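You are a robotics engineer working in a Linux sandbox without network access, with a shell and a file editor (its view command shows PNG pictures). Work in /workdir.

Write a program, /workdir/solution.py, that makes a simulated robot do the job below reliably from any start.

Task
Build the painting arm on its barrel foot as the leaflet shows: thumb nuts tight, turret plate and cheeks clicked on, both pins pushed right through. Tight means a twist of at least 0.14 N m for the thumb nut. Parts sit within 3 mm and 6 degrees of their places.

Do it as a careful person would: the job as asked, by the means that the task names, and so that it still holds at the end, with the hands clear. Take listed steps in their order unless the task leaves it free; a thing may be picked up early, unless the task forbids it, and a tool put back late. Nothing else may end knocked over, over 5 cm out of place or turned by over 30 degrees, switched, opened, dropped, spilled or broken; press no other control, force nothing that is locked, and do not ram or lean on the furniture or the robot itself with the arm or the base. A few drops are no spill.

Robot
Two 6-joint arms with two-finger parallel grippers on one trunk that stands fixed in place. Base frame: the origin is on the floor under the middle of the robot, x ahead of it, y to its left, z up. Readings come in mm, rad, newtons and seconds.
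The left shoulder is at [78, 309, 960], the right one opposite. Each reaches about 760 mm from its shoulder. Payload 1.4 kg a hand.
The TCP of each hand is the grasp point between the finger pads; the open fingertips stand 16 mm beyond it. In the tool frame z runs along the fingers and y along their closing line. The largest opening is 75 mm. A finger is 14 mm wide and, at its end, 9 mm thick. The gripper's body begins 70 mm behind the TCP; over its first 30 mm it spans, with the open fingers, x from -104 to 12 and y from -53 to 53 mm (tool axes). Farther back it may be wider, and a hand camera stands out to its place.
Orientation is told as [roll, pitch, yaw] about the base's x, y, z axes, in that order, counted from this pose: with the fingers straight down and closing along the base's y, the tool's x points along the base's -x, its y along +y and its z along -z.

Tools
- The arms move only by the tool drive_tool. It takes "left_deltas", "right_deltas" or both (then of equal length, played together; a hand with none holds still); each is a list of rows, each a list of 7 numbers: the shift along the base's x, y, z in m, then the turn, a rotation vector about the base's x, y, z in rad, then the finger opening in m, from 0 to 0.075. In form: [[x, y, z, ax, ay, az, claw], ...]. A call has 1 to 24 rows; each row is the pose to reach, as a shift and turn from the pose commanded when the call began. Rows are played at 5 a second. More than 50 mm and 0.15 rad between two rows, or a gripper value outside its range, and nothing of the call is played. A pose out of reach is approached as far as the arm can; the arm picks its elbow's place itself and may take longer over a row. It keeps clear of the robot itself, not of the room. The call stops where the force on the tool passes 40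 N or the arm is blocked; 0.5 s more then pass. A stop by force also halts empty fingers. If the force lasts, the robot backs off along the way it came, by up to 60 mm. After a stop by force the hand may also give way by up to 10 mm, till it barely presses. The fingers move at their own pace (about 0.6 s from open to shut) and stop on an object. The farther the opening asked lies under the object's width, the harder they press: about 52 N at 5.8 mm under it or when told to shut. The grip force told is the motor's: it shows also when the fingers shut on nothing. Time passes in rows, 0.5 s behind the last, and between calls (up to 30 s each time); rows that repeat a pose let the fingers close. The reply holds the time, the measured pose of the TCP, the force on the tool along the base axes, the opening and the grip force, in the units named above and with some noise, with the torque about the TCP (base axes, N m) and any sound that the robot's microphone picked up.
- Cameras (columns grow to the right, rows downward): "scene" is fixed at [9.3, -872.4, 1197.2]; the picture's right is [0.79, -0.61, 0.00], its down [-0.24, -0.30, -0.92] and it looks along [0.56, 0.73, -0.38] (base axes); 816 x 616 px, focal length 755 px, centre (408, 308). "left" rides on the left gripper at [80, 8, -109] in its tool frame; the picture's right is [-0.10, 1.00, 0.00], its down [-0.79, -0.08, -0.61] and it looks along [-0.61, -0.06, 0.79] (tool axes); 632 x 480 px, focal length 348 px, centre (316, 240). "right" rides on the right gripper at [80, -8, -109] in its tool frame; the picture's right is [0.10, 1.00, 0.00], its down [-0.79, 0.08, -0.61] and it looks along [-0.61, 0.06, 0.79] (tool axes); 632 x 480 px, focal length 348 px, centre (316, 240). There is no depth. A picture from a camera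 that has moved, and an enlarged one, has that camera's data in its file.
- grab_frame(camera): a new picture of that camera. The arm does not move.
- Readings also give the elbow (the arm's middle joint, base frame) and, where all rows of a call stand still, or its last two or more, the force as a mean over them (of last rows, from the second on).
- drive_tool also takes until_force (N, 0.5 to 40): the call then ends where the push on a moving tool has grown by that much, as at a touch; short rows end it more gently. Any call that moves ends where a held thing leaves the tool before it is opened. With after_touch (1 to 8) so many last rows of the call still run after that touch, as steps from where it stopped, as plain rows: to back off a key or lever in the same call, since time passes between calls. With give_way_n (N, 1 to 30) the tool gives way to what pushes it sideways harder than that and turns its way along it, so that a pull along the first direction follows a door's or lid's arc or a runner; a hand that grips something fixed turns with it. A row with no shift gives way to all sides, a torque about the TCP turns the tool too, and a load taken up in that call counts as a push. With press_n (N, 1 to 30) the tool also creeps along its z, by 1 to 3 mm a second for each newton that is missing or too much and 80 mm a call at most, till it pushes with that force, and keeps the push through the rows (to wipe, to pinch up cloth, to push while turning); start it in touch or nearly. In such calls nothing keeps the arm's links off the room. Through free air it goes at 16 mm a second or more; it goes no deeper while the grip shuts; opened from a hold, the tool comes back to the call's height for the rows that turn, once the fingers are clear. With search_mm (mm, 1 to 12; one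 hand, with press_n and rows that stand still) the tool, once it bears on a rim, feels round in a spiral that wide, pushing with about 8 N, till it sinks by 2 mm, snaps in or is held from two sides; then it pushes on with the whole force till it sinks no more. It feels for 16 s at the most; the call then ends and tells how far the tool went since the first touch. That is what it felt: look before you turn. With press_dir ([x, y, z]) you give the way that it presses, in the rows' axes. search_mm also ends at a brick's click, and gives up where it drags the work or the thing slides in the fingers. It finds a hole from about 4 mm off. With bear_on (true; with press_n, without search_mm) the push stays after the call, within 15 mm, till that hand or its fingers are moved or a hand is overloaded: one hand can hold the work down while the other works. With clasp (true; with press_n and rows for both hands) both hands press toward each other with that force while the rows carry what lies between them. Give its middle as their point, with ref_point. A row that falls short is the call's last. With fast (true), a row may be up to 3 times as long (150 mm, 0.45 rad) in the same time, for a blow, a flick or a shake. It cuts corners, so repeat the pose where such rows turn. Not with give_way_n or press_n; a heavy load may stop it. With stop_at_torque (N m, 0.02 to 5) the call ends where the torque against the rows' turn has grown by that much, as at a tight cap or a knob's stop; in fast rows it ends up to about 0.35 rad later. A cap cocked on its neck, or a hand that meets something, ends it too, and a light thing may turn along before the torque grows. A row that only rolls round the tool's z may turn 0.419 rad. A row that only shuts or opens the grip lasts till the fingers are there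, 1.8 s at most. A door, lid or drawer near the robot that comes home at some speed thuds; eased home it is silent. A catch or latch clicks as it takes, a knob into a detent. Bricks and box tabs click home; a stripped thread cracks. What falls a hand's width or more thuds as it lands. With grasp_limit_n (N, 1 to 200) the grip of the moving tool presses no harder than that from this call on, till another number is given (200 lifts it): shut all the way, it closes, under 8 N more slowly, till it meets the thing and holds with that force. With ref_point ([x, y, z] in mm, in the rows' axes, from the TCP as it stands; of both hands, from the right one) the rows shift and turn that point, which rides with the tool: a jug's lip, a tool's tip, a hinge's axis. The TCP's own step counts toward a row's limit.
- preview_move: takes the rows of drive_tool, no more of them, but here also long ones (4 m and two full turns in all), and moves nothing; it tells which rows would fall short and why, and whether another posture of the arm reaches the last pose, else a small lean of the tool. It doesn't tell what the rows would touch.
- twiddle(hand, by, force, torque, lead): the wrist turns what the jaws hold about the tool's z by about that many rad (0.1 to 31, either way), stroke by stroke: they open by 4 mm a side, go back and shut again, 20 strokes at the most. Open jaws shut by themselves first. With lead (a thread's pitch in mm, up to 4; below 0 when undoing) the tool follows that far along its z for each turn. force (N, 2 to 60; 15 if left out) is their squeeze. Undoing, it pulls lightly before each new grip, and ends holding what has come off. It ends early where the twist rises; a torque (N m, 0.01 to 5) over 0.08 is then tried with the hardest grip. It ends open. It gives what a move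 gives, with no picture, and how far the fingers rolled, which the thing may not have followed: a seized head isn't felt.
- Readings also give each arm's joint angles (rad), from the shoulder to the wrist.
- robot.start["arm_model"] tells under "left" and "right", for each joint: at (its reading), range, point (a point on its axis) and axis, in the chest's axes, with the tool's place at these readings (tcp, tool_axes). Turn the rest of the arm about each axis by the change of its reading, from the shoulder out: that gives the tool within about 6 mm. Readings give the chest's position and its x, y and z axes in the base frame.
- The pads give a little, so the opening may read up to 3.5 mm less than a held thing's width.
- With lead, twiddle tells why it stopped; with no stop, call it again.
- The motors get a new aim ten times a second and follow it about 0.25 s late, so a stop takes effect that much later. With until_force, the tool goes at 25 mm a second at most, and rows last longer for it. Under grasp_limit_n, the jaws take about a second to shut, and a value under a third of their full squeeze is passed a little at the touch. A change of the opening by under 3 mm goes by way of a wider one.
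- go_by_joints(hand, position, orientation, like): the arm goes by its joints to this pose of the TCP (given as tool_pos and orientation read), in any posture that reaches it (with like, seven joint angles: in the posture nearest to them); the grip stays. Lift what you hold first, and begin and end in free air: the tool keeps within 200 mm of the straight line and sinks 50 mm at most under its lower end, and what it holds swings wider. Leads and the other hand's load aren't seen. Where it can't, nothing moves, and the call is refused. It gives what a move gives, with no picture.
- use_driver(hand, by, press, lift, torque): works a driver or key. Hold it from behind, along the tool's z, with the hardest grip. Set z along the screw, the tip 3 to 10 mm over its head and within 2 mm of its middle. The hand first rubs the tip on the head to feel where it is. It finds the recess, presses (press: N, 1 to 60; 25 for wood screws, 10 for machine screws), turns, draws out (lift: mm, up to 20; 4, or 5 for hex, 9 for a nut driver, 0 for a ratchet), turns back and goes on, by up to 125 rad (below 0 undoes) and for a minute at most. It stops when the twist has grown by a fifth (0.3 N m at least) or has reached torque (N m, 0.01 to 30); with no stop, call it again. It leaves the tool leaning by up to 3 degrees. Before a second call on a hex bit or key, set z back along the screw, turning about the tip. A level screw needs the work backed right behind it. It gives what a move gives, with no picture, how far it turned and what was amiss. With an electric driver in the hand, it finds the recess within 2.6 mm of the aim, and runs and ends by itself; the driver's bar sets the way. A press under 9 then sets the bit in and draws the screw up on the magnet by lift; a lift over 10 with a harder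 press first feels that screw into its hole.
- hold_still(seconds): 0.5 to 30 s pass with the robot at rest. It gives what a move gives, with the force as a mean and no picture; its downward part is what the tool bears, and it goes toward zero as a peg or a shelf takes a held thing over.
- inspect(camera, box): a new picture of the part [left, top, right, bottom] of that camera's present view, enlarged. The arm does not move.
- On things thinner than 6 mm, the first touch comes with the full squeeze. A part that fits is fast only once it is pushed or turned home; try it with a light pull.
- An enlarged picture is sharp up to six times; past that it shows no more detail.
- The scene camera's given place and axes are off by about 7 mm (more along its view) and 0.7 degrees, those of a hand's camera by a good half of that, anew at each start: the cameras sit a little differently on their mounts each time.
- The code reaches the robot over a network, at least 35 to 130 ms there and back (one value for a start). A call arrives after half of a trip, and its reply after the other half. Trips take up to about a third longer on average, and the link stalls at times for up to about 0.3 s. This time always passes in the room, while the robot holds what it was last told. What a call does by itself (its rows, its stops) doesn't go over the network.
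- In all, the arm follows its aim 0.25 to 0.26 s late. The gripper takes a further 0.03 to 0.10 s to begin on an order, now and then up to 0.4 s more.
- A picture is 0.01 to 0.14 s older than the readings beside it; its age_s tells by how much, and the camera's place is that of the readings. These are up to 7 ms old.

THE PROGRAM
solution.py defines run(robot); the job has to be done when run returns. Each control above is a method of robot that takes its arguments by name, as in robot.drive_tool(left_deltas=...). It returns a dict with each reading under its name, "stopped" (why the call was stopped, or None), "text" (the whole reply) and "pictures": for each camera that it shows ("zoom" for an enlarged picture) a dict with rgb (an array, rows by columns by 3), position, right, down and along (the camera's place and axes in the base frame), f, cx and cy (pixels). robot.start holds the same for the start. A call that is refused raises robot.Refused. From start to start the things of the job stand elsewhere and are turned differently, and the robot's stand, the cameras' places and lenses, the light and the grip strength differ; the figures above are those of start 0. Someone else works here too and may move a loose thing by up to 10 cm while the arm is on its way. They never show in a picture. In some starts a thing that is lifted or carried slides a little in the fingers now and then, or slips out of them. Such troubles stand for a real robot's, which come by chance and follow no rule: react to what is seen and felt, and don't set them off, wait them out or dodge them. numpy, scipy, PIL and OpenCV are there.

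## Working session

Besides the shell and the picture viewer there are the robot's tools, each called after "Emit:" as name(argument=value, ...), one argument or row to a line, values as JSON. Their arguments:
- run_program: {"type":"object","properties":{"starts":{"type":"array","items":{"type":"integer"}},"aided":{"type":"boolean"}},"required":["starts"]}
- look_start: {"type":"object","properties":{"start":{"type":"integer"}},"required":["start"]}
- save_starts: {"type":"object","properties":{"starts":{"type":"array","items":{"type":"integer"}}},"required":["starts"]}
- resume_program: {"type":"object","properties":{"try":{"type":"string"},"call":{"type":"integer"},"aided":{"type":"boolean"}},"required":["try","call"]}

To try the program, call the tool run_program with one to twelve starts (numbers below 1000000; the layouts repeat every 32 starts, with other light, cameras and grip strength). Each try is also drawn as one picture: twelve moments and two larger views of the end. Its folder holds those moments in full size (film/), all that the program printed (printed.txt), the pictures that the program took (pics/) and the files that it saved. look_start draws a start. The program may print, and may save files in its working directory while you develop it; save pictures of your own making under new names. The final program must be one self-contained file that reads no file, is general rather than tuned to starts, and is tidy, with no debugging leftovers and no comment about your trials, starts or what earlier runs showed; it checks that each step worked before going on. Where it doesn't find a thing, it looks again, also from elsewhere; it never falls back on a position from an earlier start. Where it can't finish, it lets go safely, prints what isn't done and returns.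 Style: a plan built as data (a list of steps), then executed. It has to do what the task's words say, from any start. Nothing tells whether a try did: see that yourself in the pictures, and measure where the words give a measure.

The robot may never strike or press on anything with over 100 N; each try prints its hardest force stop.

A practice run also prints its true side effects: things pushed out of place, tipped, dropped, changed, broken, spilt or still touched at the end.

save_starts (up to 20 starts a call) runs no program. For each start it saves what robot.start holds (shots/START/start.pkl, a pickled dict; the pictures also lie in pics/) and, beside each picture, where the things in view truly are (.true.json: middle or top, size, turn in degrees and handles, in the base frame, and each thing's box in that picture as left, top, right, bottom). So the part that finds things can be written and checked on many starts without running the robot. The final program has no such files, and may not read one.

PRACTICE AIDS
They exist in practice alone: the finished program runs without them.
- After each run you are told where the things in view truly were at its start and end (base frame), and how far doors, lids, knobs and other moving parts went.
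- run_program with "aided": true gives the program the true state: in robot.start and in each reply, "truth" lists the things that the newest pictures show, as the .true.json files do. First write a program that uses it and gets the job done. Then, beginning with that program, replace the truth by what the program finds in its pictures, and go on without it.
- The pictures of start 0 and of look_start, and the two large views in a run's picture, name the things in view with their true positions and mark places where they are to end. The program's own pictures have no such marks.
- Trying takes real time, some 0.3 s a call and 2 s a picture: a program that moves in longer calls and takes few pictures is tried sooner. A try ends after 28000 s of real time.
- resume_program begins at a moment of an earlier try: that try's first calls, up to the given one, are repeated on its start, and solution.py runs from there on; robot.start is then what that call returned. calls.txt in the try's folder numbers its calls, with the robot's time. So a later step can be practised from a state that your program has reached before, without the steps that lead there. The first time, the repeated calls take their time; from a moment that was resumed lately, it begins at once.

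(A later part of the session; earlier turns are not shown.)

```bash
cd /workdir && cat src/70_build.py | head -420
```

```text
# ---------------------------------------------------------------- handling parts

class Handler(Scout):
    def examine(self, arm, part, *doubts, others=()):
        """Measures the part from where the hand is, and gives it up as lost if it isn't there."""
        views = self.watch(arm, part.centre, 2 * part.shape.radius + 25)
        seen = self.refit(part, views, *doubts, others=others)
        show("examine", views, [(part.shape, part.T)])  # DEV
        if not seen:
            self.lose(part)
            raise Trouble("the part is not where it should be")
        return views

    def refit_held(self, arm, views):
        """Measures the held part, which may have slid or swung between the pads."""
        part, tool = arm.load, arm.tool()
        pads = put(tool, 7 * EZ)
        slides = [levered(spread((s, 0.6, s), (1.5, 3 * s, 1.5), tool[:3, :3]), part.centre - pads) for s in (2, 5)]
        if part.settling is None:
            seen = self.refit(part, views, spread(0.4, 0.7), *slides, least=0.27)
        else:
            others = [tool @ part.settling, halfway(part.T, tool @ part.settling)]
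            seen = self.refit(part, views, spread(0.4, 0.7), slides[0] + spread(1, 4), others=others, least=0.27)
        swung = [nudged(part.T, np.r_[0, 0, 0, a * DEG * tool[:3, 1]], pads) for a in range(-105, 106, 15) if a]
        seen = seen or self.refit(part, views, slides[0] + spread(1, 2), others=swung)
        part.in_hand = inv(tool) @ part.T
        if not seen:
            raise Trouble("the part has shifted in the fingers")

    def approach(self, part, move):
        """How wide to open the fingers for the move, and the pose to look at the part from."""
        grasp, room = part.T @ move.relabel @ move.grasp, self.room(part)
        way_in = np.array([backed(grasp, back) for back in (0, 10, 20)])
        opening = move.gap and next((move.gap + extra for extra in (20, 14)
                                     if room.takes_hand(way_in, move.gap + extra + 2, TIGHT).all()), move.gap + 8)
        room = self.room()
        for back, height in ((60, 70), (45, 60), (35, 45), (35, 0)):
            T = backed(grasp, back)
            T = shifted(T, max(0, height - put(T, 16 * EZ)[2]) * EZ)
            q = move.arm.joints(T)
            if leeway(q) > 0.06 and room.takes_path(move.arm, np.array([q]), ROOMY, [opening]):
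                break
        return T, opening

    def first_open(self, part, moves):
        """The first of the moves that the arm has a way to; None if there is none."""
        room = self.room()
        for move in moves:
            (before, opening), grasp = self.approach(part, move), part.T @ move.relabel @ move.grasp
            if room.passable(move.arm, [before, backed(grasp, 24), grasp], opening):
                return move
        return None

    def draw_near(self, part, move):
        """Brings the hand before the part and measures it anew; returns the tool's pose for the move."""
        arm = move.arm
        self.take_up(arm)
        self.travel(arm, *self.approach(part, move))
        self.review()
        if self.lost:
            raise Trouble("a part has been moved")
        before = part.T
        views = self.examine(arm, part, spread(0.5, 1), spread((4, 4, 1), (2, 2, 8)))
        if len(part.kind.flips) > 1 and not part.handled:
            sights = sights_of(views, self.bodies(part), part.centre, part.shape.radius + 8)
            fits = [judged(part.kind, part.T @ flip, False, 1.2, sights, None, 2000) for flip in part.kind.flips]
            log("flips", [(f.score, f.evidence) for f in fits])  # DEV
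            part.T = max(fits, key=lambda fit: fit.evidence * (1.15 if fit is fits[0] else 1)).T
        grasp = part.T @ move.relabel @ move.grasp
        if pieces(before, part.T, 20) > 3 or not self.room(part).takes_hand(
                shifted(grasp, 1.5 * EZ)[None], max(arm.opening - 3, 0), TIGHT)[0]:
            raise Trouble("the part lies otherwise than it seemed to")
        part.T, part.handled = part.T @ move.relabel, True
        part.haunts = (part.T,)
        self.shunned.append(grasp)
        return grasp

    def pick(self, part, move, lift):
        arm, grasp = move.arm, self.draw_near(part, move)
        self.glide(arm, backed(grasp, 24))
        for _ in range(2):
            stopped = self.straight(arm, grasp, 5, until_force=15)["stopped"]
            log("at grasp", gap(arm.tool(), grasp), arm.force)  # DEV
            if norm(gap(arm.tool(), grasp)[:3]) < 1.7:
                break
            if not stopped:
                arm.aim_checks = 1
                arm.check_aim()
        opening = arm.opening
        if norm(gap(arm.tool(), grasp)[:3]) < 5:
            self.grip(arm, move.width - 7)
        log("closed", move.width, arm.width, gap(arm.tool(), grasp), arm.force)  # DEV
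        if not move.width - 3.3 < arm.width < move.gap + (0.7 if move.gap == move.width else 6):
            empty = arm.width < max(move.width - 6, 1)
            self.grip(arm, opening)
            self.withdraw(arm)
            if empty:
                part.mirages += (part.centre,)
                self.lose(part)
            else:
                self.examine(arm, part, spread(0.5, 1), spread((4, 4, 1), (2, 2, 8)))
            raise Trouble("the fingers did not close on the part")
        views = self.look(arm, (part.centre, 2 * part.shape.radius + 15))
        tool = arm.tool()
        held = nudged(pose(), gap(pose(), inv(tool) @ grasp) * (1, 0, 1, 0, 1, 0))
        part.T, part.cov = tool @ held @ inv(move.square), spread((0.6, 0.6, 0.6), (1, 1.5, 1), tool[:3, :3])
        if move.purpose == "tow":
            part.settling, askew = inv(tool) @ part.T, tool @ held @ inv(move.grasp)
            self.refit(part, views, spread(0, 0), spread(2, 4), others=[halfway(part.T, askew), askew])
        else:
            part.settling = None
            self.refit(part, views, spread(0, 0))
        show("closed", views, [(part.shape, part.T), *arm.bodies()[:2]])  # DEV
        arm.load, part.in_hand = part, inv(tool) @ part.T
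        part.stuck, part.clarity, part.mirages = False, 0.0, ()
        if self.straight(arm, shifted(tool, lift), 10, until_force=25)["stopped"]:
            self.release(arm)
            raise Trouble("the part would not come free")
        self.shunned.pop()
        log("lifted", arm.width, gap(pose(), part.in_hand @ move.grasp))  # DEV

    def release(self, arm):
        arm.load = None
        self.grip(arm, arm.width + 9.5)
        self.withdraw(arm)

    def put_down(self, arm, rest):
        part = arm.load
        self.travel(arm, shifted(rest, 15 * EZ) @ inv(part.in_hand))
        with contextlib.suppress(Trouble):
            self.refit_held(arm, self.watch(arm, part.centre, 2 * part.shape.radius + 25))
        self.glide(arm, shifted(rest, 5 * EZ) @ inv(part.in_hand))
        self.straight(arm, shifted(rest, -1.5 * EZ) @ inv(part.in_hand), 1.5)
        log("put down", gap(part.T, rest), arm.force)  # DEV
        self.release(arm)
        part.T, part.cov = rest, lying_doubt(1.5, 2, False)
        self.examine(arm, part, spread(0, 0), spread((4, 4, 1), (2, 2, 8)))

    def resting_place(self, arm):
        """Where on the mat the held part can be put down, in whatever way its hold allows; None if nowhere."""
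        part, room = arm.load, self.room(arm.load)
        held = Grasps(np.array(part.kind.variants)[:, None] @ inv(part.in_hand), vec(arm.width), vec(0))
        holds = Holds(room, [arm], part.kind, held)
        rests = [stop.T @ part.kind.variants[costs.argmin()]
                 for stop in sorted(holds.stopovers, key=lambda stop: stop.holds.min() + stop.cost)[:20]
                 for costs in [holds.at(stop.T)] if np.isfinite(costs.min())]
        lowest = np.r_[put(part.T, part.shape.hull), put(arm.tool(), FINGER_TIP.hull)][:, 2].min()
        rests += [shifted(part.T, spot - (*part.centre[:2], lowest - 3)) for spot in holds.spots()]
        return next((rest for rest in rests
                     if room.passable(arm, [shifted(rest, 15 * EZ), rest] @ inv(part.in_hand), arm.width, part)), None)

    def set_aside(self, arm):
        with contextlib.suppress(Trouble):
            self.refit_held(arm, self.watch(arm, arm.load.centre, 2 * arm.load.shape.radius + 25))
        rest = self.resting_place(arm)
        if rest is None:
            raise Trouble("there is no place to put the part down")
        self.put_down(arm, rest)

    def drag(self, part, move):
        """Drags the part along under the shut fingertips."""
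        arm, shift = move.arm, gap(part.T, move.rest)[:3]
        start = self.draw_near(part, move)
        self.glide(arm, shifted(start, 6 * EZ))
        self.straight(arm, shifted(start, -5 * EZ), 3, until_force=8)
        path = [shifted(arm.aimed(), share * shift) for share in np.linspace(0, 1, 21)[1:]]
        self.press(arm, -EZ, 3, 4, path)
        log("dragged", shift, gap(start, arm.tool()), arm.force)  # DEV
        part.T = shifted(part.T, gap(start, arm.tool())[:3] * (1, 1, 0))
        self.straight(arm, backed(shifted(arm.tool(), 20 * EZ), 25), 10)
        self.lose(part)
        self.search()
        if part not in self.parts:
            raise Trouble("the dragged part is not to be seen")


# ---------------------------------------------------------------- fitting parts

PITCH, RUNNING_GRIP, FULL_GRIP, TIGHT_TWIST = 1.0, 15, 200, 0.25
PLAY = spread(0.2, 0.2), spread((1.5, 1.5, 1), 1.5)    # how far a fitted part may have moved: hardly, or within its play
FOOT = vec(0, 15, 75)    # the point that the upright arm leans about


class Fitter(Handler):
    def goal(self, step):
        parent = self.fitted.get(step.on)
        return (parent.T if parent else self.goal(next(s for s in PLAN if s.name == step.on))) @ pose(step.place)

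    def relabel(self, part, step):
        """Of the turns that leave the part looking the same, the one that brings it nearest to its place."""
        goal = self.goal(step)
        return max(step.kind.variants, key=lambda V: ((part.T @ V)[:3, :3] * goal[:3, :3]).sum())

    def miss(self, part, step):
        """The shift and turn that would bring the part's nose to its place."""
        return gap(part.T @ self.relabel(part, step) @ pose(step.nose), self.goal(step) @ pose(step.nose))

    def short(self, part, step):
        return self.miss(part, step)[:3] @ step.way

    def aside(self, part, step):
        miss = self.miss(part, step)[:3]
        return miss - (miss @ step.way) * step.way

    def tilt(self, part, step):
        turn = self.miss(part, step)[3:]
        return norm(np.cross(turn, step.way) if len(step.kind.variants) > 4 else turn)

    def engaged(self, part, step):
        return (norm(self.aside(part, step)) < 3.5 and self.tilt(part, step) < 10 * DEG
                and -3 < self.short(part, step) < step.stroke + 2)

    def on_rim(self, part, step):
        return self.short(part, step) > step.stroke - 3.5

    def tool_at(self, arm, step, short):
        """The tool's pose with the held part that far short of its place."""
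        return shifted(self.goal(step), -short * step.way) @ inv(arm.load.in_hand)

    def refit_parent(self, step, views):
        """Measures the part that takes the step's part."""
        parent = self.fitted[step.on]
        leaning = [PLAY[0] + levered(spread(0, 2.5), parent.centre - FOOT)] if step.frail else []
        if not self.refit(parent, views, *PLAY, *leaning, least=0.15) and step.frail:
            self.lose(parent)
            raise Trouble(f"the {step.on} has left its place")

    def depths(self, step, most):
        """The part's poses on its way in, up to that far short of its place."""
        return [shifted(self.goal(step), -short * step.way) for short in np.arange(0, most + 2, 3.0)]

    def check(self, arm, part, step, most):
        """Measures a part that has been let go at most that far short of its place, and the one that takes it."""
        part.T = part.T @ self.relabel(part, step)
        others = [pose(T[:3, 3], part.T[:3, :3]) for T in self.depths(step, most + 3)]
        self.refit_parent(step, self.examine(arm, part, spread(0.6, 1), spread(1 + np.abs(step.way), 3), others=others))

    def sight(self, arm, step):
        """Measures the held part and the one that takes it."""
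        part = arm.load
        mouth = put(shifted(self.goal(step), -step.stroke * step.way), step.nose)
        views = self.watch(arm, (mouth + part.centre) / 2, 2 * part.shape.radius + norm(mouth - part.centre) / 2 + 25)
        self.refit_parent(step, views)
        self.refit_held(arm, views)
        show("sight", views, [(part.shape, part.T), (self.fitted[step.on].shape, self.fitted[step.on].T)])  # DEV
        log("MISS", self.miss(part, step), arm.force)  # DEV

    def line_up(self, arm, step):
        """Brings the part to just before its hole, by the readings and then by the pictures."""
        arm.aim_checks = 0
        for _ in range(4):
            for _ in range(3):
                self.run_up(arm, self.tool_at(arm, step, step.stroke + 4), step.way)
                log("ran up", self.miss(arm.load, step))  # DEV
                if norm(self.aside(arm.load, step)) < 0.5:
                    break
            self.sight(arm, step)
            if norm(self.aside(arm.load, step)) < 0.75:
                break

    def depth(self, arm, step):
        """How far short of its place the hand has room to bring the part."""
        room = self.room(arm.load)
        for short in np.arange(step.slacks[0], step.slacks[-1] + 3.1):
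            tool = self.tool_at(arm, step, short)
            if leeway(arm.joints(tool)) > 0.04 and all(room.takes_hand(tool[None], arm.width + extra, TIGHT)[0] for extra in (1, 7)):
                return short
        raise Trouble("the hand has no room with the part held so")

    def push(self, arm, step, depth):
        """Pushes the part in till it is that far short of its place, with a wiggle where it is held up inside."""
        part, end, force = arm.load, depth - (2 if depth == step.slacks[0] else 0.5), 6 if step.frail else 9
        for wiggles in range(3):
            if wiggles:
                self.wiggle(arm, self.tool_at(arm, step, end), step.way, 1.5 + 1.5 * wiggles)
            self.creep(arm, self.tool_at(arm, step, end), step.way, force)
            log("pushed", self.miss(part, step), arm.force)  # DEV
            if step.frail or self.on_rim(part, step) or self.short(part, step) > depth + 1.5:
                self.sight(arm, step)
            if self.on_rim(part, step) or self.short(part, step) < depth + 2:
                return

    def wipe(self, arm, step):
        """Slides the part that bears on the rim across its hole, with a light push."""
        aside = self.aside(arm.load, step)
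        middle = self.tool_at(arm, step, step.stroke - 3.5)
        self.through(arm, [shifted(middle, far * unit(aside))
                           for far in (*np.arange(-norm(aside), 2.6, 0.6), 1.5, 0.5, 0)])

    def feel(self, arm, step, attempt):
        """Seeks the hole with a part that bears on its rim."""
        if attempt % 2 == 0:
            self.wipe(arm, step)
        elif step.frail:
            self.wiggle(arm, self.tool_at(arm, step, 0), step.way, 3.5)
        else:
            self.press(arm, step.way, 4, 10, search_mm=7)
        log("felt", attempt, self.miss(arm.load, step), arm.force)  # DEV

    def insert(self, arm, step):
        part, parent, snaps = arm.load, self.fitted[step.on], self.snaps
        part.haunts = tuple(shifted(self.goal(step), -share * step.stroke * step.way) for share in (0, 0.3, 0.6))
        self.travel(arm, self.tool_at(arm, step, step.stroke + 12))
        self.sight(arm, step)
        self.shunned.append(self.tool_at(arm, step, 0))
        for attempt in range(6):
            self.line_up(arm, step)
            depth, unloaded = self.depth(arm, step), parent.T
            self.push(arm, step, depth)
            if self.on_rim(part, step) and self.snaps == snaps:
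                self.feel(arm, step, attempt)
                self.push(arm, step, depth)
            if step.finish == "click" and self.snaps == snaps and not self.on_rim(part, step):
                self.press(arm, step.way, 12, 10)
                self.sight(arm, step)
            part.clicked = step.finish == "click" and self.snaps > snaps
            if part.clicked or not self.on_rim(part, step) and self.short(part, step) < max(step.slacks[-1], depth) + 3.5:
                return self.shunned.pop()
            parent.T = unloaded
            out = step.stroke + 5 - self.short(part, step)
            if self.straight(arm, shifted(arm.tool(), -out * step.way), 3, until_force=14 if step.frail else 25)["stopped"]:
                return None
        raise Trouble("the part would not go in")

    def way_to_poke(self, part, step, left):
        """An arm and its tool's pose on the part from which to push it in by what is left."""
        goal, room = self.goal(step), self.room()
        at_home = Room(self.bodies(part) + self.furniture + [(part.shape, goal)])
        for point in step.backs:
            pokes = pokes_at(vec(*point), step.way)
            holds = Holds(at_home, self.arms, part.kind, pokes, self.shunned)
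            for a, _, k in holds.distinct(holds.at(goal, step.way, left + 5), 30):
                tools = [shifted(goal @ pokes.tools[0, k], far * step.way) for far in (-left - 15, 4)]
                if room.passable(self.arms[a], tools, 0):
                    return self.arms[a], pokes.tools[0, k]
        raise Trouble("no fingertip can get at the part")

    def poke(self, part, step, force):
        """Pushes the part home with the shut fingertips."""
        left = max(self.short(part, step), 0)
        arm, poke = self.way_to_poke(part, step, left)
        log("poke", arm.hand, left, poke)  # DEV
        self.take_up(arm)
        self.travel(arm, shifted(self.goal(step) @ poke, -(left + 15) * step.way), 0)
        self.check(arm, part, step, left)
        left = before = max(self.short(part, step), 0)
        home, arm.aim_checks = shifted(self.goal(step) @ poke, 4 * step.way), 0
        self.run_up(arm, shifted(home, -(left + 4) * step.way), step.way)
        beyond = shifted(home, (force / STIFFNESS if step.finish == "click" else force / 3) * step.way)
        for wiggles in range(3):
            if wiggles:
                self.wiggle(arm, beyond, step.way, 2.8)
            self.creep(arm, beyond, step.way, force)
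            left = np.clip(gap(arm.tool(), home)[:3] @ step.way, 0, left)
            if left < 0.8 or step.finish == "click":
                break
        log("poked", gap(arm.tool(), home), arm.force)  # DEV
        part.T = shifted(part.T, (before - left) * step.way)
        self.straight(arm, shifted(arm.tool(), -20 * step.way), 10)
        self.check(arm, part, step, before)

    def let_go(self, arm, step):
        part = arm.load
        self.release(arm)
        self.check(arm, part, step, max(self.short(part, step), 0))
        log("LET GO", self.miss(part, step), part.clicked)  # DEV

    def push_on(self, part, step):
        """Pushes a part that stands far out of its hole farther in, with a new grasp if one has the room."""
        holds, slack = Holds(self.room(part), self.arms, part.kind, None, self.shunned), step.slacks[0]
        costs = holds.at(shifted(self.goal(step), -slack * step.way), step.way, self.short(part, step) - slack)
        moves = [Move("fit", self.arms[a], 0, *[holds.grasps.tools[variant, family], holds.grasps.widths[family]] * 2,
                      self.relabel(part, step)) for a, variant, family in holds.distinct(costs + holds.grasps.costs, 12)]
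        if move := self.first_open(part, moves):
            log("push on", move.arm.hand, part.T @ move.relabel @ move.grasp)  # DEV
            self.pick(part, move, 0 * step.way)
            self.push(move.arm, step, slack)
            self.let_go(move.arm, step)

    def screw(self, nut, step):
        """Turns the nut down, stroke by stroke, and tightens it."""
        room = self.room()
        for arm, grasp, sweep in Holds(self.room(nut), self.arms, NUT, None, self.shunned).sweeps(self.goal(step)):
            tools = [self.goal(step) @ pose(R=rz(-a)) @ grasp for a in np.linspace(0, sweep, 5)]
            if room.passable(arm, [backed(tools[0], 40), *tools], 28):
                break
        else:
            raise Trouble("the fingers have no room to turn the nut")
        log("sweep", arm.hand, grasp, sweep / DEG)  # DEV

        def turned_to(a):
            return shifted(self.goal(step), height * EZ) @ pose(R=rz(-a)) @ grasp

        def stroke(end, pace, grip, twist):
            """Turns the nut with that grip, lets go and turns back; returns how far it got if the twist stopped it."""
            self.drive(arm, [], 0, 1, grasp_limit_n=grip)
            held, start = abs(arm.width - 18.8) < 2, arm.tool()
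            stopped = held and self.through(arm, map(turned_to, np.linspace(0, end, int(end / pace) + 2)[1:]),
                                            stop_at_torque=twist)["stopped"]
            got = -gap(start, arm.tool())[5]
            log("stroke", grip, arm.width, got / DEG, arm.torque * 100, arm.force)  # DEV
            self.drive(arm, [], 28, 1, grasp_limit_n=FULL_GRIP)
            self.through(arm, map(turned_to, np.linspace(got, 0, int(abs(got) / 0.13) + 3)[1:]))
            if not held:
                self.withdraw(arm)
                raise Trouble("the fingers did not close on the nut")
            return got if stopped else None

        def measured():
            nut.T, nut.cov = shifted(self.goal(step), height * EZ), spread((0.3, 0.3, 0.8), 0.3)
            self.examine(arm, nut, spread(0, 0))
            log("NUT", self.short(nut, step))  # DEV
            return self.short(nut, step)

        height = self.short(nut, step)
        self.take_up(arm)
        self.travel(arm, backed(turned_to(0), 35), 28)
        height = measured()
        self.glide(arm, turned_to(0))
        heights = [height]
```

```bash
cd /workdir && sed -n 420,700p src/70_build.py
```

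```text
        heights = [height]
        while height > 0.6 and (len(heights) < 4 or height < heights[-4] - 0.8):
            for _ in range(3 if height > 1.3 else 1):
                height -= PITCH * sweep / (2 * np.pi)
                if stroke(sweep, 0.13, RUNNING_GRIP, 0.12) is not None:
                    break
            heights.append(height := measured())
        tight = 0
        while height < 1.5 and tight < 2 and len(heights) < 30:
            got = stroke(min(sweep, 1.0), 0.035, FULL_GRIP, TIGHT_TWIST)
            tight = 0 if got is None else tight + 1
            heights.append(height)
        height = measured()
        self.withdraw(arm)
        if tight < 2 or height > 1.2:
            raise Trouble("the nut did not come tight")


# ---------------------------------------------------------------- carrying out the plan

class Builder(Fitter):
    def part_for(self, step):
        if all(part.kind is not step.kind for part in self.loose()):
            self.missing, self.lost = [], self.lost + self.missing
            self.search()
        parts = [part for part in self.loose() if part.kind is step.kind]
        if not parts:
            raise Impasse(f"the {step.name} is not to be found")
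        if len(parts) == 1:
            return parts[0]
        return min(parts, key=lambda part: (not self.engaged(part, step),
                                            Holds(self.room(part), self.arms, part.kind).at(part.T, rough=True).min()))

    def way_out(self, part, step):
        """The way along which the part sits where it is, and how far it has to go back to come free."""
        if self.engaged(part, step):
            return step.way, step.stroke + 8 - self.short(part, step)
        sunk = -self.room(part).headroom(put(part.T, part.shape.cover(4)), 1).min()
        return -EZ, float(np.clip(sunk + 6, 20, 80))

    def options(self, part, planner, direct, way, far):
        """The moves to go on with, the better sorts first."""
        room = self.room(part)
        picks = Holds(room, self.arms, part.kind, None, self.shunned).at(part.T, way, far)
        if np.isfinite(picks).any():
            yield from planner.moves(part.T, picks, direct)
        fetcher = Fetcher(room, self.arms, part.kind, part.T, self.shunned)
        yield from fetcher.tows(way, far)
        yield from fetcher.drags()

    def advance(self, part, planner, direct=True):
        """Makes the next move with the part; returns the arm if that now holds it for its place."""
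        way, far = self.way_out(part, planner.step)
        move = self.first_open(part, self.options(part, planner, direct, way, far))
        if move is None:
            raise Trouble("there is no way to take hold of the part")
        log("plan", move.purpose, move.arm.hand, move.cost, move.width, move.gap, move.rest, part.T @ move.relabel @ move.grasp)  # DEV
        if move.purpose == "drag":
            return self.drag(part, move)
        self.pick(part, move, -far * way)
        if move.purpose == "tow":
            return self.set_aside(move.arm)
        return move.arm if move.purpose == "fit" else self.put_down(move.arm, move.rest)

    def rooms_to_come(self, step):
        """The step's part, the room as it will be at that step, and the room that is free both now and then."""
        loose, added = self.loose(), []
        for earlier in PLAN[:PLAN.index(step) + 1]:
            if earlier.name not in self.fitted:
                part = next((p for p in loose if p.kind is earlier.kind), None)
                loose = [p for p in loose if p is not part]
                added.append((earlier.kind.shape, self.goal(earlier)))
        stay = [(MAT, pose()), (STANDS, pose()), *[(p.shape, p.T) for p in [*loose, *self.fitted.values()]]]
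        return part, Room(stay + added[:-1] + self.furniture), Room(self.bodies(part) + added[:-1] + self.furniture)

    def make_ready(self, step):
        """Moves the step's part now, if it lies out of reach or the growing work would bar the way to it."""
        for _ in range(4):
            part, later, both = self.rooms_to_come(step)
            if part is None:
                return
            planner = Planner(both, self.arms, step, self.goal(step), self.shunned)
            then, now = (planner.value(Holds(room, self.arms, part.kind).at(part.T)) for room in (later, self.room(part)))
            log("ready", step.name, then, now)  # DEV
            if then < now + 1.5:
                return
            self.advance(part, planner, direct=False)

    def bring(self, part, step):
        """Brings the part into its place, or as near to it as the hand has room."""
        planner = Planner(self.room(part), self.arms, step, self.goal(step), self.shunned)
        for _ in range(7):
            if arm := self.advance(part, planner):
                break
        else:
            raise Trouble("the part could not be turned the right way")
        self.insert(arm, step)
        self.let_go(arm, step)

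    def seated(self, part, step):
        if step.finish == "click":
            return part.clicked
        return self.short(part, step) < 1.5 and norm(self.aside(part, step)) < 3.5 and self.tilt(part, step) < 5 * DEG

    def fit(self, step):
        if step.on not in self.fitted:
            return
        part = self.part_for(step)
        if not part.clicked and (part.stuck or not self.engaged(part, step)):
            self.bring(part, step)
        if not part.clicked and not self.engaged(part, step):
            raise Trouble("the part did not stay in its place")
        if step.finish == "screw":
            part.stuck = self.short(part, step) > step.stroke - 3.5
            if part.stuck:
                raise Trouble("the nut is not on its thread")
            self.screw(part, step)
        else:
            for force in (6, 7, 8) if step.frail else (14, 20, 26) if step.finish == "click" else (8, 12, 16):
                if step.finish == "push" and self.short(part, step) > step.slacks[0] + 4:
                    self.push_on(part, step)
                if step.backs and not self.seated(part, step):
                    snaps = self.snaps
                    self.poke(part, step, force)
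                    part.clicked = step.finish == "click" and self.snaps > snaps
            part.stuck = not self.seated(part, step)
            if part.stuck:
                raise Trouble("the part is not home")
        log("PLACED", step.name, self.miss(part, step))  # DEV
        self.fitted[step.name] = part

    def click_again(self):
        """A pop tells that a clicked part has come loose: presses them in turn till as many have clicked."""
        steps = [step for step in reversed(PLAN) if step.finish == "click" and step.name in self.fitted]
        for force, step in itertools.product((16, 24), sorted(steps, key=lambda step: step.name != "far cheek")):
            if self.pops > 0:
                snaps = self.snaps
                with contextlib.suppress(Trouble):
                    self.poke(self.fitted[step.name], step, force)
                self.pops -= self.snaps - snaps
        if self.pops > 0:
            print("A clicked part popped, and was not heard to click again.")
        self.pops = 0

    def leave_in_hole(self, step):
        """Lets go of a part that is already in its hole."""
        for arm in self.arms:
            if arm.load and arm.load.kind is step.kind and self.engaged(arm.load, step) and not self.on_rim(arm.load, step):
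                self.release(arm)

    def let_down(self, arm):
        """Lowers the held part where it is, till it touches something, and lets go."""
        part = arm.load
        height = self.room(part).headroom(put(part.T, part.shape.cover(5)), 0).min()
        with contextlib.suppress(Trouble):
            self.straight(arm, shifted(arm.tool(), -max(height, 0) * EZ), 6, until_force=8)
        if arm.load:
            self.lose(part)
            self.release(arm)

    def back_away(self, arm):
        away = arm.tool() if arm.load else backed(arm.tool(), 30)
        self.straight(arm, shifted(away, 25 * EZ), 8, until_force=15)

    def clear_hands(self):
        """Puts down what is held and parks the arms; a hand that is hemmed in backs away first."""
        for arm in sorted(self.arms, key=lambda arm: not arm.load):
            for way_out in (self.back_away, self.let_down, None):
                try:
                    if arm.load:
                        self.set_aside(arm)
                    self.park(arm)
                    break
                except Trouble as error:
                    log("TROUBLE clearing", error)  # DEV
                    if way_out is None:
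                        raise
                    with contextlib.suppress(Trouble):
                        (way_out if arm.load else self.back_away)(arm)

    def persist(self, action, step, tries):
        """Tries the action till it works; after a trouble it clears the hands and looks where the parts are."""
        self.shunned, trouble = [], None
        for _ in range(tries):
            try:
                if trouble:
                    self.leave_in_hole(step)
                    self.clear_hands()
                    self.review()
                if self.lost:
                    self.search()
                if self.pops:
                    self.click_again()
                return action(step)
            except (Trouble, self.robot.Refused) as error:
                log("TROUBLE", step.name, error)  # DEV
                trouble = error
        raise Impasse(f"{step.name}: {trouble}")

    def loosened(self):
        """Looks at the finished arm from several sides; returns the names of the parts that have left their places."""
        middle, steps = vec(0, 0, 130), [step for step in PLAN if step.finish == "push" or step.on in ("forearm", "wrist block")]
        views = [view for arm in self.arms for view in self.visit(arm, [(middle, 0)], 300, (middle, 200))]
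        views.append(self.scene_view(middle, 220))
        for name in ("upper link", "forearm"):
            self.refit(self.fitted[name], views, *PLAY)
        faults = []
        for step in steps:
            part = self.fitted[step.name]
            if not self.refit(part, views, spread(0.5, 1), spread(2, 3), others=self.depths(step, 15), least=0.15):
                self.lose(part)
                return [*faults, step.name]
            log("WORK", step.name, self.miss(part, step))  # DEV
            faults += [] if self.seated(part, step) else [step.name]
        show("work", views, [(p.shape, p.T) for p in self.fitted.values()])  # DEV
        return faults

    def prepare(self):
        """Moves the parts that lie awkwardly; one that can't be got at is tried again after the others."""
        waiting = [step for step in PLAN if not step.home]
        if ONLY: waiting = [step for step in waiting if step.name in ONLY]  # DEV
        for step in waiting * 2:
            if step in waiting:
                with contextlib.suppress(Impasse):
                    self.persist(self.make_ready, step, 3)
                    waiting.remove(step)

    def build(self):
        if not self.arms:  # DEV
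            self.set_up()  # DEV
            checkpoint(self, "prepare")  # DEV
        if len(self.fitted) == 1 and not getattr(self, "prepared", 0):  # DEV
            self.prepare(); self.prepared = 1  # DEV
        #FINAL self.set_up()
        #FINAL self.prepare()
        for _ in range(len(PLAN) + 12):
            step = next((step for step in PLAN if step.name not in self.fitted), None)
            if ONLY: step = next((step for step in PLAN if step.name not in self.fitted and step.name in ONLY), None)  # DEV
            checkpoint(self, step.name if step else "inspect")  # DEV
            if step and step.name == UPTO: return  # DEV
            if step:
                self.persist(self.fit, step, 8)
            elif faults := self.persist(lambda _: self.loosened(), PLAN[-1], 3):
                self.fitted = {name: part for name, part in self.fitted.items() if name not in faults}
            else:
                return
        raise Impasse("some parts do not stay in their places")


def run(robot):
    builder = Builder(robot)
    try:
        builder.build()
        print("The painting arm is built.")
    except (Impasse, Trouble, robot.Refused) as error:
        print(f"Stopped: {error}.")
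        print("Not done:", ", ".join(step.name for step in PLAN if step.name not in builder.fitted) or "the last check")
    finally:
        with contextlib.suppress(Trouble, robot.Refused):
            builder.clear_hands()
```

```bash
cd /workdir && cat src/60_bench.py src/65_scout.py
```

```text
# ---------------------------------------------------------------- the bench: what is known, moves and looks

SIGHT = vec(-np.sin(20 * DEG), 0, np.cos(20 * DEG))
STIFFNESS = 1.7    # N for each mm that the command lies beyond a touch


class Trouble(Exception):
    """Something did not go as planned."""


class Impasse(Exception):
    """Trying again would not help."""


class Bench:
    def __init__(self, robot):
        self.robot, self.arms, self.casts = robot, [], {}
        self.scene = self.furniture = None
        self.fitted = {"barrel": Part(BARREL, pose(), spread(0.2, 0.1))}
        self.parts, self.lost, self.missing, self.shunned = [self.fitted["barrel"]], [], [], []
        self.snaps = self.pops = 0

    def call(self, tool, **arguments):
        reply = getattr(self.robot, tool)(**arguments)
        self.snaps += "snap" in reply.get("heard", "")
        self.pops += "pop" in reply.get("heard", "")
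        if reply.get("heard"): log("HEARD", reply["heard"])  # DEV
        for arm in self.arms:
            if arm.hand + "_joint angles" in reply:
                arm.take(reply)
        self.follow_loads()
        return reply

    def follow_loads(self):
        for arm in self.arms:
            if arm.load:
                arm.load.T = arm.tool() @ arm.load.in_hand

    def lose(self, part):
        log("LOST", name_of(part.kind), part.T)  # DEV
        if part in self.parts:
            self.parts.remove(part)
            self.lost.append(part)
        self.fitted = {name: other for name, other in self.fitted.items() if other is not part}

    def loose(self):
        return [p for p in self.parts if p not in self.fitted.values() and all(p is not arm.load for arm in self.arms)]

    def bodies(self, but=None):
        return [(MAT, pose()), (STANDS, pose()), *[(p.shape, p.T) for p in self.parts if p is not but]]

    def landmarks(self):
        return [(MAT, pose()), (BARREL.shape, self.fitted["barrel"].T)]

    def room(self, but=None):
        return Room(self.bodies(but) + self.furniture)

    # ---- moves

    def drive(self, arm, path, opening=None, dwell=0, **options):
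        """Drives through the joint readings, a row each, dwells for some rows, and returns the last reply."""
        arm.opening = arm.opening if opening is None else float(np.clip(opening, 0, WIDEST))
        poses = [limb_poses(arm.side, q)[3] for q in path]
        poses += [poses[-1] if poses else arm.aim] * dwell
        if not np.isfinite(poses).all():
            raise Trouble("the move would leave the arm's reach")
        while poses:
            count = int(pieces(arm.aim, poses[0], 42)) + 1
            poses = [nudged(arm.aim, gap(arm.aim, poses[0]) * k / count) for k in range(1, count)] + poses
            moves = itertools.takewhile(lambda m: norm(m[3:]) < 2.4, (gap(arm.aim, T) for T in poses[:24]))
            rows = [[*(m[:3] / 1000).tolist(), *m[3:].tolist(), arm.opening / 1000] for m in moves]
            reply = self.call("drive_tool", **{arm.hand + "_deltas": rows}, **options)
            if "left the tool" in (reply["stopped"] or "") and not arm.load:
                arm.forget_aim()
                continue
            arm.aim, poses = poses[len(rows) - 1], poses[len(rows):]
            short = "out of reach" in reply["text"]
            if short or reply["stopped"] or "press_n" in options:
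                arm.forget_aim()
                poses = []
            arm.synced = getattr(arm, "synced", 0) and not (reply["stopped"] or "press_n" in options)  # DEV
            self.check_load(arm, reply["stopped"] or "")
            if short:
                raise Trouble("the arm could not get there")
        return reply

    def check_load(self, arm, stopped):
        part = arm.load
        if part and ("left the tool" in stopped or arm.width < arm.opening + 2):
            arm.load = None
            self.lose(part)
            raise Trouble("the part slipped out of the fingers")

    def through(self, arm, poses, **options):
        """Moves the tool through these poses, a row each."""
        path = np.array([arm.joints(T) for T in poses])
        if not leeway(path).min() > 0.02:
            raise Trouble("the move would leave the arm's reach")
        return self.drive(arm, path, dwell=0 if options else 2, **options)

    def straight(self, arm, goal, step=15.0, **options):
        start = arm.aimed()
        move, count = gap(start, goal), int(pieces(start, goal, step)) + 1
        return self.through(arm, [nudged(start, move * k / count) for k in range(1, count + 1)], **options)

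    def glide(self, arm, goal, step=12.0):
        """A straight move through free air."""
        if self.straight(arm, goal, step)["stopped"]:
            raise Trouble("the arm was stopped")
        arm.check_aim()

    def run_up(self, arm, goal, way):
        """Comes to the goal along the way, so that the joints' friction acts as it will in a push that follows."""
        self.straight(arm, shifted(goal, -10 * way), 5)
        self.through(arm, [shifted(goal, -back * way) for back in (7.5, 5, 3, 1.5, 0)])
        arm.check_aim()

    def creep(self, arm, goal, way, force):
        """Moves the tool along the way to the goal in short steps, or till it is held up with about that force."""
        while True:
            left, lead = gap(arm.aimed(), goal)[:3] @ way, gap(arm.tool(), arm.aimed())[:3] @ way
            step = min((force - max(-arm.force @ way, 0)) / STIFFNESS, force / STIFFNESS + 5 - lead)
            if step < 1 or left < 0.2:
                return
            if self.straight(arm, shifted(goal, -max(left - step, 0) * way), 1.3)["stopped"]:
                return
            log("creep", left, lead, gap(arm.tool(), goal), arm.force)  # DEV

    def wiggle(self, arm, goal, way, radius):
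        """Circles round the line that leads along the way to the goal, keeping the push that the tool has."""
        middle = shifted(goal, (gap(goal, arm.aimed())[:3] @ way) * way)
        outward, share = unit(np.cross(way, (1, 1, 1))), np.linspace(0, 1, 22)
        self.through(arm, [shifted(middle, far * rot(way * turn) @ outward)
                           for far, turn in zip(radius * np.sin(np.pi * share).clip(0) ** 0.6, 5 * np.pi * share)])
        log("wiggled", gap(arm.tool(), middle), arm.force)  # DEV

    def withdraw(self, arm):
        """Draws the fingers back, or more upward where the arm's reach asks for it."""
        goals = [shifted(backed(arm.tool(), back), up * EZ) for back, up in ((35, 0), (20, 20), (0, 35), (15, 0))]
        self.straight(arm, next((T for T in goals if leeway(arm.joints(T)) > 0.04), goals[0]), 10)

    def grip(self, arm, opening):
        self.drive(arm, [], opening, 1)

    def press(self, arm, way, force, rows, path=(), **options):
        """Lets the tool creep along the way till it pushes with that force, takes it along the path, and eases off."""
        ends = [limb_poses(arm.side, arm.joints(shifted(arm.aimed(), far * way)))[3][:3, 3] for far in (0, 10)]
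        along = unit(ends[1] - ends[0])
        path = [joints_for(arm.side, arm.aim)] * rows + [arm.joints(T) for T in path]
        reply = self.drive(arm, path, press_n=force, press_dir=along.tolist(), **options)
        if not reply["stopped"]:
            arm.aim = shifted(arm.aim, along * np.clip(-arm.force @ along, 0, 25) / STIFFNESS)
            self.straight(arm, arm.tool(), 6)
            arm.aim_checks = 0
        return reply

    def travel(self, arm, goal, opening=None):
        """Moves the tool to the goal over the things on the table."""
        q, opening = arm.joints(goal), arm.width if arm.load or opening is None else min(opening, WIDEST)
        room = self.room(arm.load)
        route = leeway(q) > 0.03 and (room.route(arm, q, opening) or room.route(arm, q, opening, ROOMY))
        if not route:
            raise Trouble("there is no free way for the arm")
        for via, opening in route:
            if self.drive(arm, joint_line(arm, arm.q, via, 26 if arm.load else 36)[1:], opening, 1)["stopped"]:
                raise Trouble("the arm was stopped on its way")
            arm.check_aim()
        resync(self, arm)  # DEV

    def park(self, arm):
        goal = arm.tool(PARKED)
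        if norm(gap(arm.tool(), goal)[:3]) > 60:
            self.travel(arm, goal)

    def take_up(self, arm):
        for other in self.arms:
            if other is not arm:
                self.park(other)

    def viewpoint(self, arm, focus, distance, roll=0.0):
        """A tool pose from which the hand's camera looks down on the focus past the fingers; None if there is none."""
        x, y, _ = focus - arm.shoulder()
        room = self.room(arm.load)
        for share, pitch in itertools.product((1, 0.5, 0), sorted(np.arange(-40, 61, 10) * DEG, key=abs)):
            R = rz(np.arctan2(y, x)) @ ry(-pitch) @ rz(share * roll) @ DOWN
            T = pose(focus - R @ (distance * SIGHT + arm.mount[:3, 3]), R)
            q = arm.joints(T)
            if (leeway(q) > 0.12 and 0.55 < q[2] < 2.0 and arm.side * put(inv(arm.chest), T[:3, 3])[1] < 100
                    and room.takes_path(arm, np.array([q]), WIDE, [WIDEST]) and room.passable(arm, [T], WIDEST)):
                return T
        return None

    # ---- looks

    def picture(self, camera, box=None):
        reply = self.call("inspect", camera=camera, box=box) if box else self.call("grab_frame", camera=camera)
        return reply["pictures"]["zoom" if box else camera]

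    def blockers(self, camera):
        return [body for arm in self.arms for body in arm.bodies()[:3 if arm.hand == camera else None]]

    def view(self, picture, camera, T):
        view = View(picture, T, self.blockers(camera))
        view.cast = self.casts.get(camera)
        return view

    def enlarged(self, camera, wide, focus, size):
        """A closer view of that many mm around the focus."""
        half = np.clip(wide.f * size / wide.depth(focus) / wide.size[1], 1 / 6, 1) * wide.size / 2
        middle = wide.pixel(focus).clip(half, wide.size - half)
        return self.view(self.picture(camera, [*(middle - half).tolist(), *(middle + half).tolist()]), camera, wide.T)

    def scene_view(self, focus=None, size=0):
        if focus is None:
            return self.view(self.picture("scene"), "scene", self.scene.T)
        return self.enlarged("scene", self.scene, focus, size)

    def look(self, arm, *closer):
        """The hand camera's views, wide and of each (focus, size). The arm learns from them where it is."""
        picture = self.picture(arm.hand)
        if pieces(picture_pose(picture), arm.read @ arm.told_mount, 0.5) > 1:
            self.call("hold_still", seconds=0.5)
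            picture = self.picture(arm.hand)
        expected, cov = arm.camera()
        wide, bodies, prior = self.view(picture, arm.hand, expected), self.bodies(), 3 * cov + spread(0.5, 0.1)
        unsure = np.trace(levered(cov, wide.on_level(wide.middle * (1, 0.5)) - wide.eye)[:2, :2]) > 25
        if unsure and square_to_grid(wide):
            step_to_grid(wide)
            fit_camera([wide], spread(1.5, 0.4), bodies, self.landmarks()[:1])
            (best, shift), (second, _) = cell_scores(wide, self.landmarks(), 2)[:2]
            wide.T, prior, unsure = shifted(wide.T, shift), spread(1.5, 0.4), best < 1.25 * second
        fit = fit_camera([wide], prior, bodies, self.landmarks())
        log("look", arm.hand, unsure, fit.score, fit.support, gap(expected, wide.T), np.trace(cov[:3, :3]) ** 0.5)  # DEV
        if unsure or fit.score < 0.25 or fit.support < 12:
            wide.T = expected
        else:
            self.casts.setdefault(arm.hand, wide.cast)
            arm.learn(wide.T, 2 * fit.cov + spread(0.1, 0.03))
            self.follow_loads()
            wide.blockers = self.blockers(arm.hand)
        return [wide, *(self.enlarged(arm.hand, wide, *c) for c in closer)]

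    def watch(self, arm, focus, size):
        """Views of the focus by the hand's camera and the fixed one."""
        wide, close = self.look(arm, (focus, size))
        return [close, self.scene_view(focus, size), wide]

    def visit(self, arm, stations, distance, *closer):
        """The views from above each (focus, roll) that the arm can get to; it ends parked."""
        views = []
        self.take_up(arm)
        for focus, roll in stations:
            goal = self.viewpoint(arm, focus, distance, roll)
            if goal is not None:
                self.travel(arm, goal, WIDEST)
                views += self.look(arm, *closer)
        self.park(arm)
        return views

    def refit(self, part, views, *doubts, others=(), least=0.2):
        """Fits the part to the views, from its pose and the other poses with each doubt, and keeps a good fit."""
        sights = sights_of(views, self.bodies(part), part.centre, part.shape.radius * (2 if len(others) else 1) + 8)
        fits = [fit_shape(part.shape, T, part.cov + doubt, sights) for T in (part.T, *others) for doubt in doubts]
        fit = max(fits, key=lambda f: f.score - 0.02 * min(fits.index(f), 2))
        log("refit", name_of(part.kind), [(f.score, gap(part.T, f.T)) for f in fits], fit.support, fit.doubt())  # DEV
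        if fit.score < least:
            return False
        part.T, part.cov = fit.T, 2 * fit.cov
        return True


# ---------------------------------------------------------------- knowing where the parts are

SWEEP = ((-20, 130, 0), (-120, 130, 1.2), (-130, 330, 0), (-30, 300, -1.2), (110, 330, 0), (110, 100, 0))
CLOSER_SWEEP = ((-150, 40, 0.8), (-170, 200, -0.8), (-140, 400, 0.8), (0, 420, -0.8), (0, 220, 0.8), (150, 380, 0.8),
                (160, 200, -0.8), (150, 20, 0.8))
POSSIBLE, LIKELY, CERTAIN = 0.26, 0.31, 0.38    # scores of a find


class Scout(Bench):
    def set_up(self):
        """Finds the mat, and places the cameras and the arms on it."""
        start = self.robot.start
        picture = start["pictures"]["scene"]
        T = find_mat(picture)
        if T is None:
            picture = self.picture("scene")
            T = find_mat(picture)
        if T is None:
            raise Trouble("the mat is not to be seen")
        told = picture_pose(picture)
        origin = np.r_[(told @ inv(T) + shifted(told, -T[:3, 3]))[:2, 3] / 2, MAT_HEIGHT]
        chest = pose(start["chest position"] - origin)
        self.furniture = [(TRUNK, chest), (CLOTH, pose()), (LEAFLET, pose((190, 0, 0)))]
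        for hand in SIDES:
            self.arms.append(arm := Arm(hand, chest, None))
            arm.take(start)
            arm.forget_aim()
            arm.told_mount = inv(arm.read) @ picture_pose(start["pictures"][hand])
            arm.mount = true_mount([View(start["pictures"][hand], arm.told_mount)], arm.told_mount)
        self.parts += [Part(s.kind, pose(s.home), spread((0.5, 0.5, 0.3), (0.3, 0.3, 1)), handled=True)
                       for s in PLAN if s.home]
        self.lost += sorted((Part(s.kind, None, None) for s in PLAN if not s.home), key=lambda p: -p.kind.bulk)
        for arm in self.arms:
            self.park(arm)
        self.scene = self.view(self.picture("scene"), "scene", T)
        views = [self.scene, self.scene_view(30 * EZ, 170), *self.scene_tiles()]
        fit_camera(views, spread(1.5, 0.15), self.bodies(), self.landmarks(), 4)
        self.casts["scene"] = self.scene.cast
        views += self.sweep(SWEEP, 330)
        self.furniture[0] = TRUNK, pose(np.mean([arm.base()[:3, 3] for arm in self.arms], 0))
        self.find(views, LIKELY)
        self.review()

    def scene_tiles(self):
        return [self.scene_view(vec(x, y, 0), 260) for x in (-110, 90) for y in (-310, -40, 240)]

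    def sweep(self, stations, distance):
        """Each hand's views of its half of the table."""
        return [view for arm in self.arms for view in self.visit(
            arm, [(vec(x, -20 - y * arm.side, 0), roll * arm.side) for x, y, roll in stations], distance)]

    def views_round(self, point):
        arms = sorted(self.arms, key=lambda arm: norm(arm.shoulder() - point))
        stations = [(point + (0, -50, 0), 1.2), (point + (50, 0, 0), 0), (point + (0, 50, 0), -1.2)]
        return [*self.visit(arms[0], stations, 280), *self.visit(arms[1], stations[1:2], 300), self.scene_view(point, 260)]

    def search(self):
        """Looks for the lost parts: round where they were last, then all over the table. The rest count as missing."""
        last_seen = [part.centre * (1, 1, 0) for part in self.lost if part.T is not None]
        views = []
        for more, least in ((lambda: [view for point in last_seen for view in self.views_round(point)], CERTAIN),
                            (lambda: self.sweep(CLOSER_SWEEP, 270) + self.scene_tiles(), LIKELY),
                            (lambda: self.sweep(SWEEP, 330), POSSIBLE)):
            views += more()
            self.find(views, least)
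            if not self.lost:
                return
        self.missing, self.lost = self.missing + self.lost, []

    def find(self, views, least):
        """Looks in the views for each lost part: where it may have been left, by its colour, and by its outline."""
        for part in list(self.lost):
            if self.lingers(part, views, 0.4):
                self.found(part)
        if not views or not self.lost:
            return
        colours = {part.kind.colour for part in self.lost}
        covered = [body for body in self.bodies() if body[0] is not STANDS] + [(CLOTH, pose())]
        grounds = [open_ground(view, views, covered) for view in views]
        spots = blobs(views, grounds, colours)
        raised_spots = blobs_on_top(views, self.bodies(), colours) if any(part.handled for part in self.lost) else {}

        def clues(kind):
            yield from ((spot, ()) for spot in spots[kind.colour] + raised_spots.get(kind.colour, []))
            yield from ((put(T, kind.tinted.mean(0)), [T]) for T in outlined(kind, views, grounds, self.bodies()))

        for part in list(self.lost):
            best = Fit(None, None)
            for spot, hints in clues(part.kind):
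                if all(p.shape.distance(put(inv(p.T), [spot]))[0] > 4 for p in self.parts):
                    fit = recognise(part.kind, spot, views, self.bodies(), hints) or Fit(pose(), None)
                    fit.score -= 0.06 * sum(norm(put(fit.T, part.shape.centre) - at) < 15 for at in part.mirages)
                    log("find", name_of(part.kind), spot, len(hints), fit.score, fit.support, fit.T)  # DEV
                    best = max(best, fit, key=lambda f: f.score)
                if best.score > CERTAIN:
                    break
            if best.score < 0.45 and self.lingers(part, views, max(least, best.score - 0.05)):
                self.found(part)
            elif best.score > least:
                part.T, part.cov = best.T, 4 * best.cov + lying_doubt(0.5, 1, best.tipped)
                part.score = best.score  # DEV
                self.found(part)

    def lingers(self, part, views, least):
        """Whether the part is where it last was, or in a place that it may have fallen into."""
        return part.T is not None and self.refit(part, views, spread(1, 2), others=part.haunts, least=least + 0.06 * len(part.mirages))

    def found(self, part):
        log("FOUND", name_of(part.kind), part.T)  # DEV
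        part.clarity = 0.0
        self.lost.remove(part)
        self.parts.append(part)
        foot = max(self.furniture[-1][1][0, 3], put(part.T, part.shape.hull)[:, 0].max() + 8)
        self.furniture[-1] = LEAFLET, pose(foot * EX)

    def likeness(self, part, view):
        """How well the view bears out the part's pose; None if it doesn't show enough of it."""
        sights = clearest([view], self.bodies(part), part.centre, part.shape.radius + 5)
        fit = sights and fit_shape(part.shape, part.T, part.cov + spread(0.4, 0.7), sights, 2, 120)
        return fit.score if fit and sum(len(p.J) for p in fit.probes) > 25 else None

    def review(self):
        """Checks with the fixed camera that the loose parts still lie where they did."""
        view = self.scene_view()
        for part in self.loose():
            clarity = self.likeness(part, view)
            if clarity is not None and clarity < 0.6 * part.clarity:
                close = self.likeness(part, self.scene_view(part.centre, 2 * part.shape.radius + 40))
                log("REVIEW", name_of(part.kind), part.clarity, clarity, close)  # DEV
                if close is not None and close < min(0.27, 0.7 * part.clarity):
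                    self.lose(part)
                part.clarity = clarity
            part.clarity = part.clarity or clarity or 0.0
```

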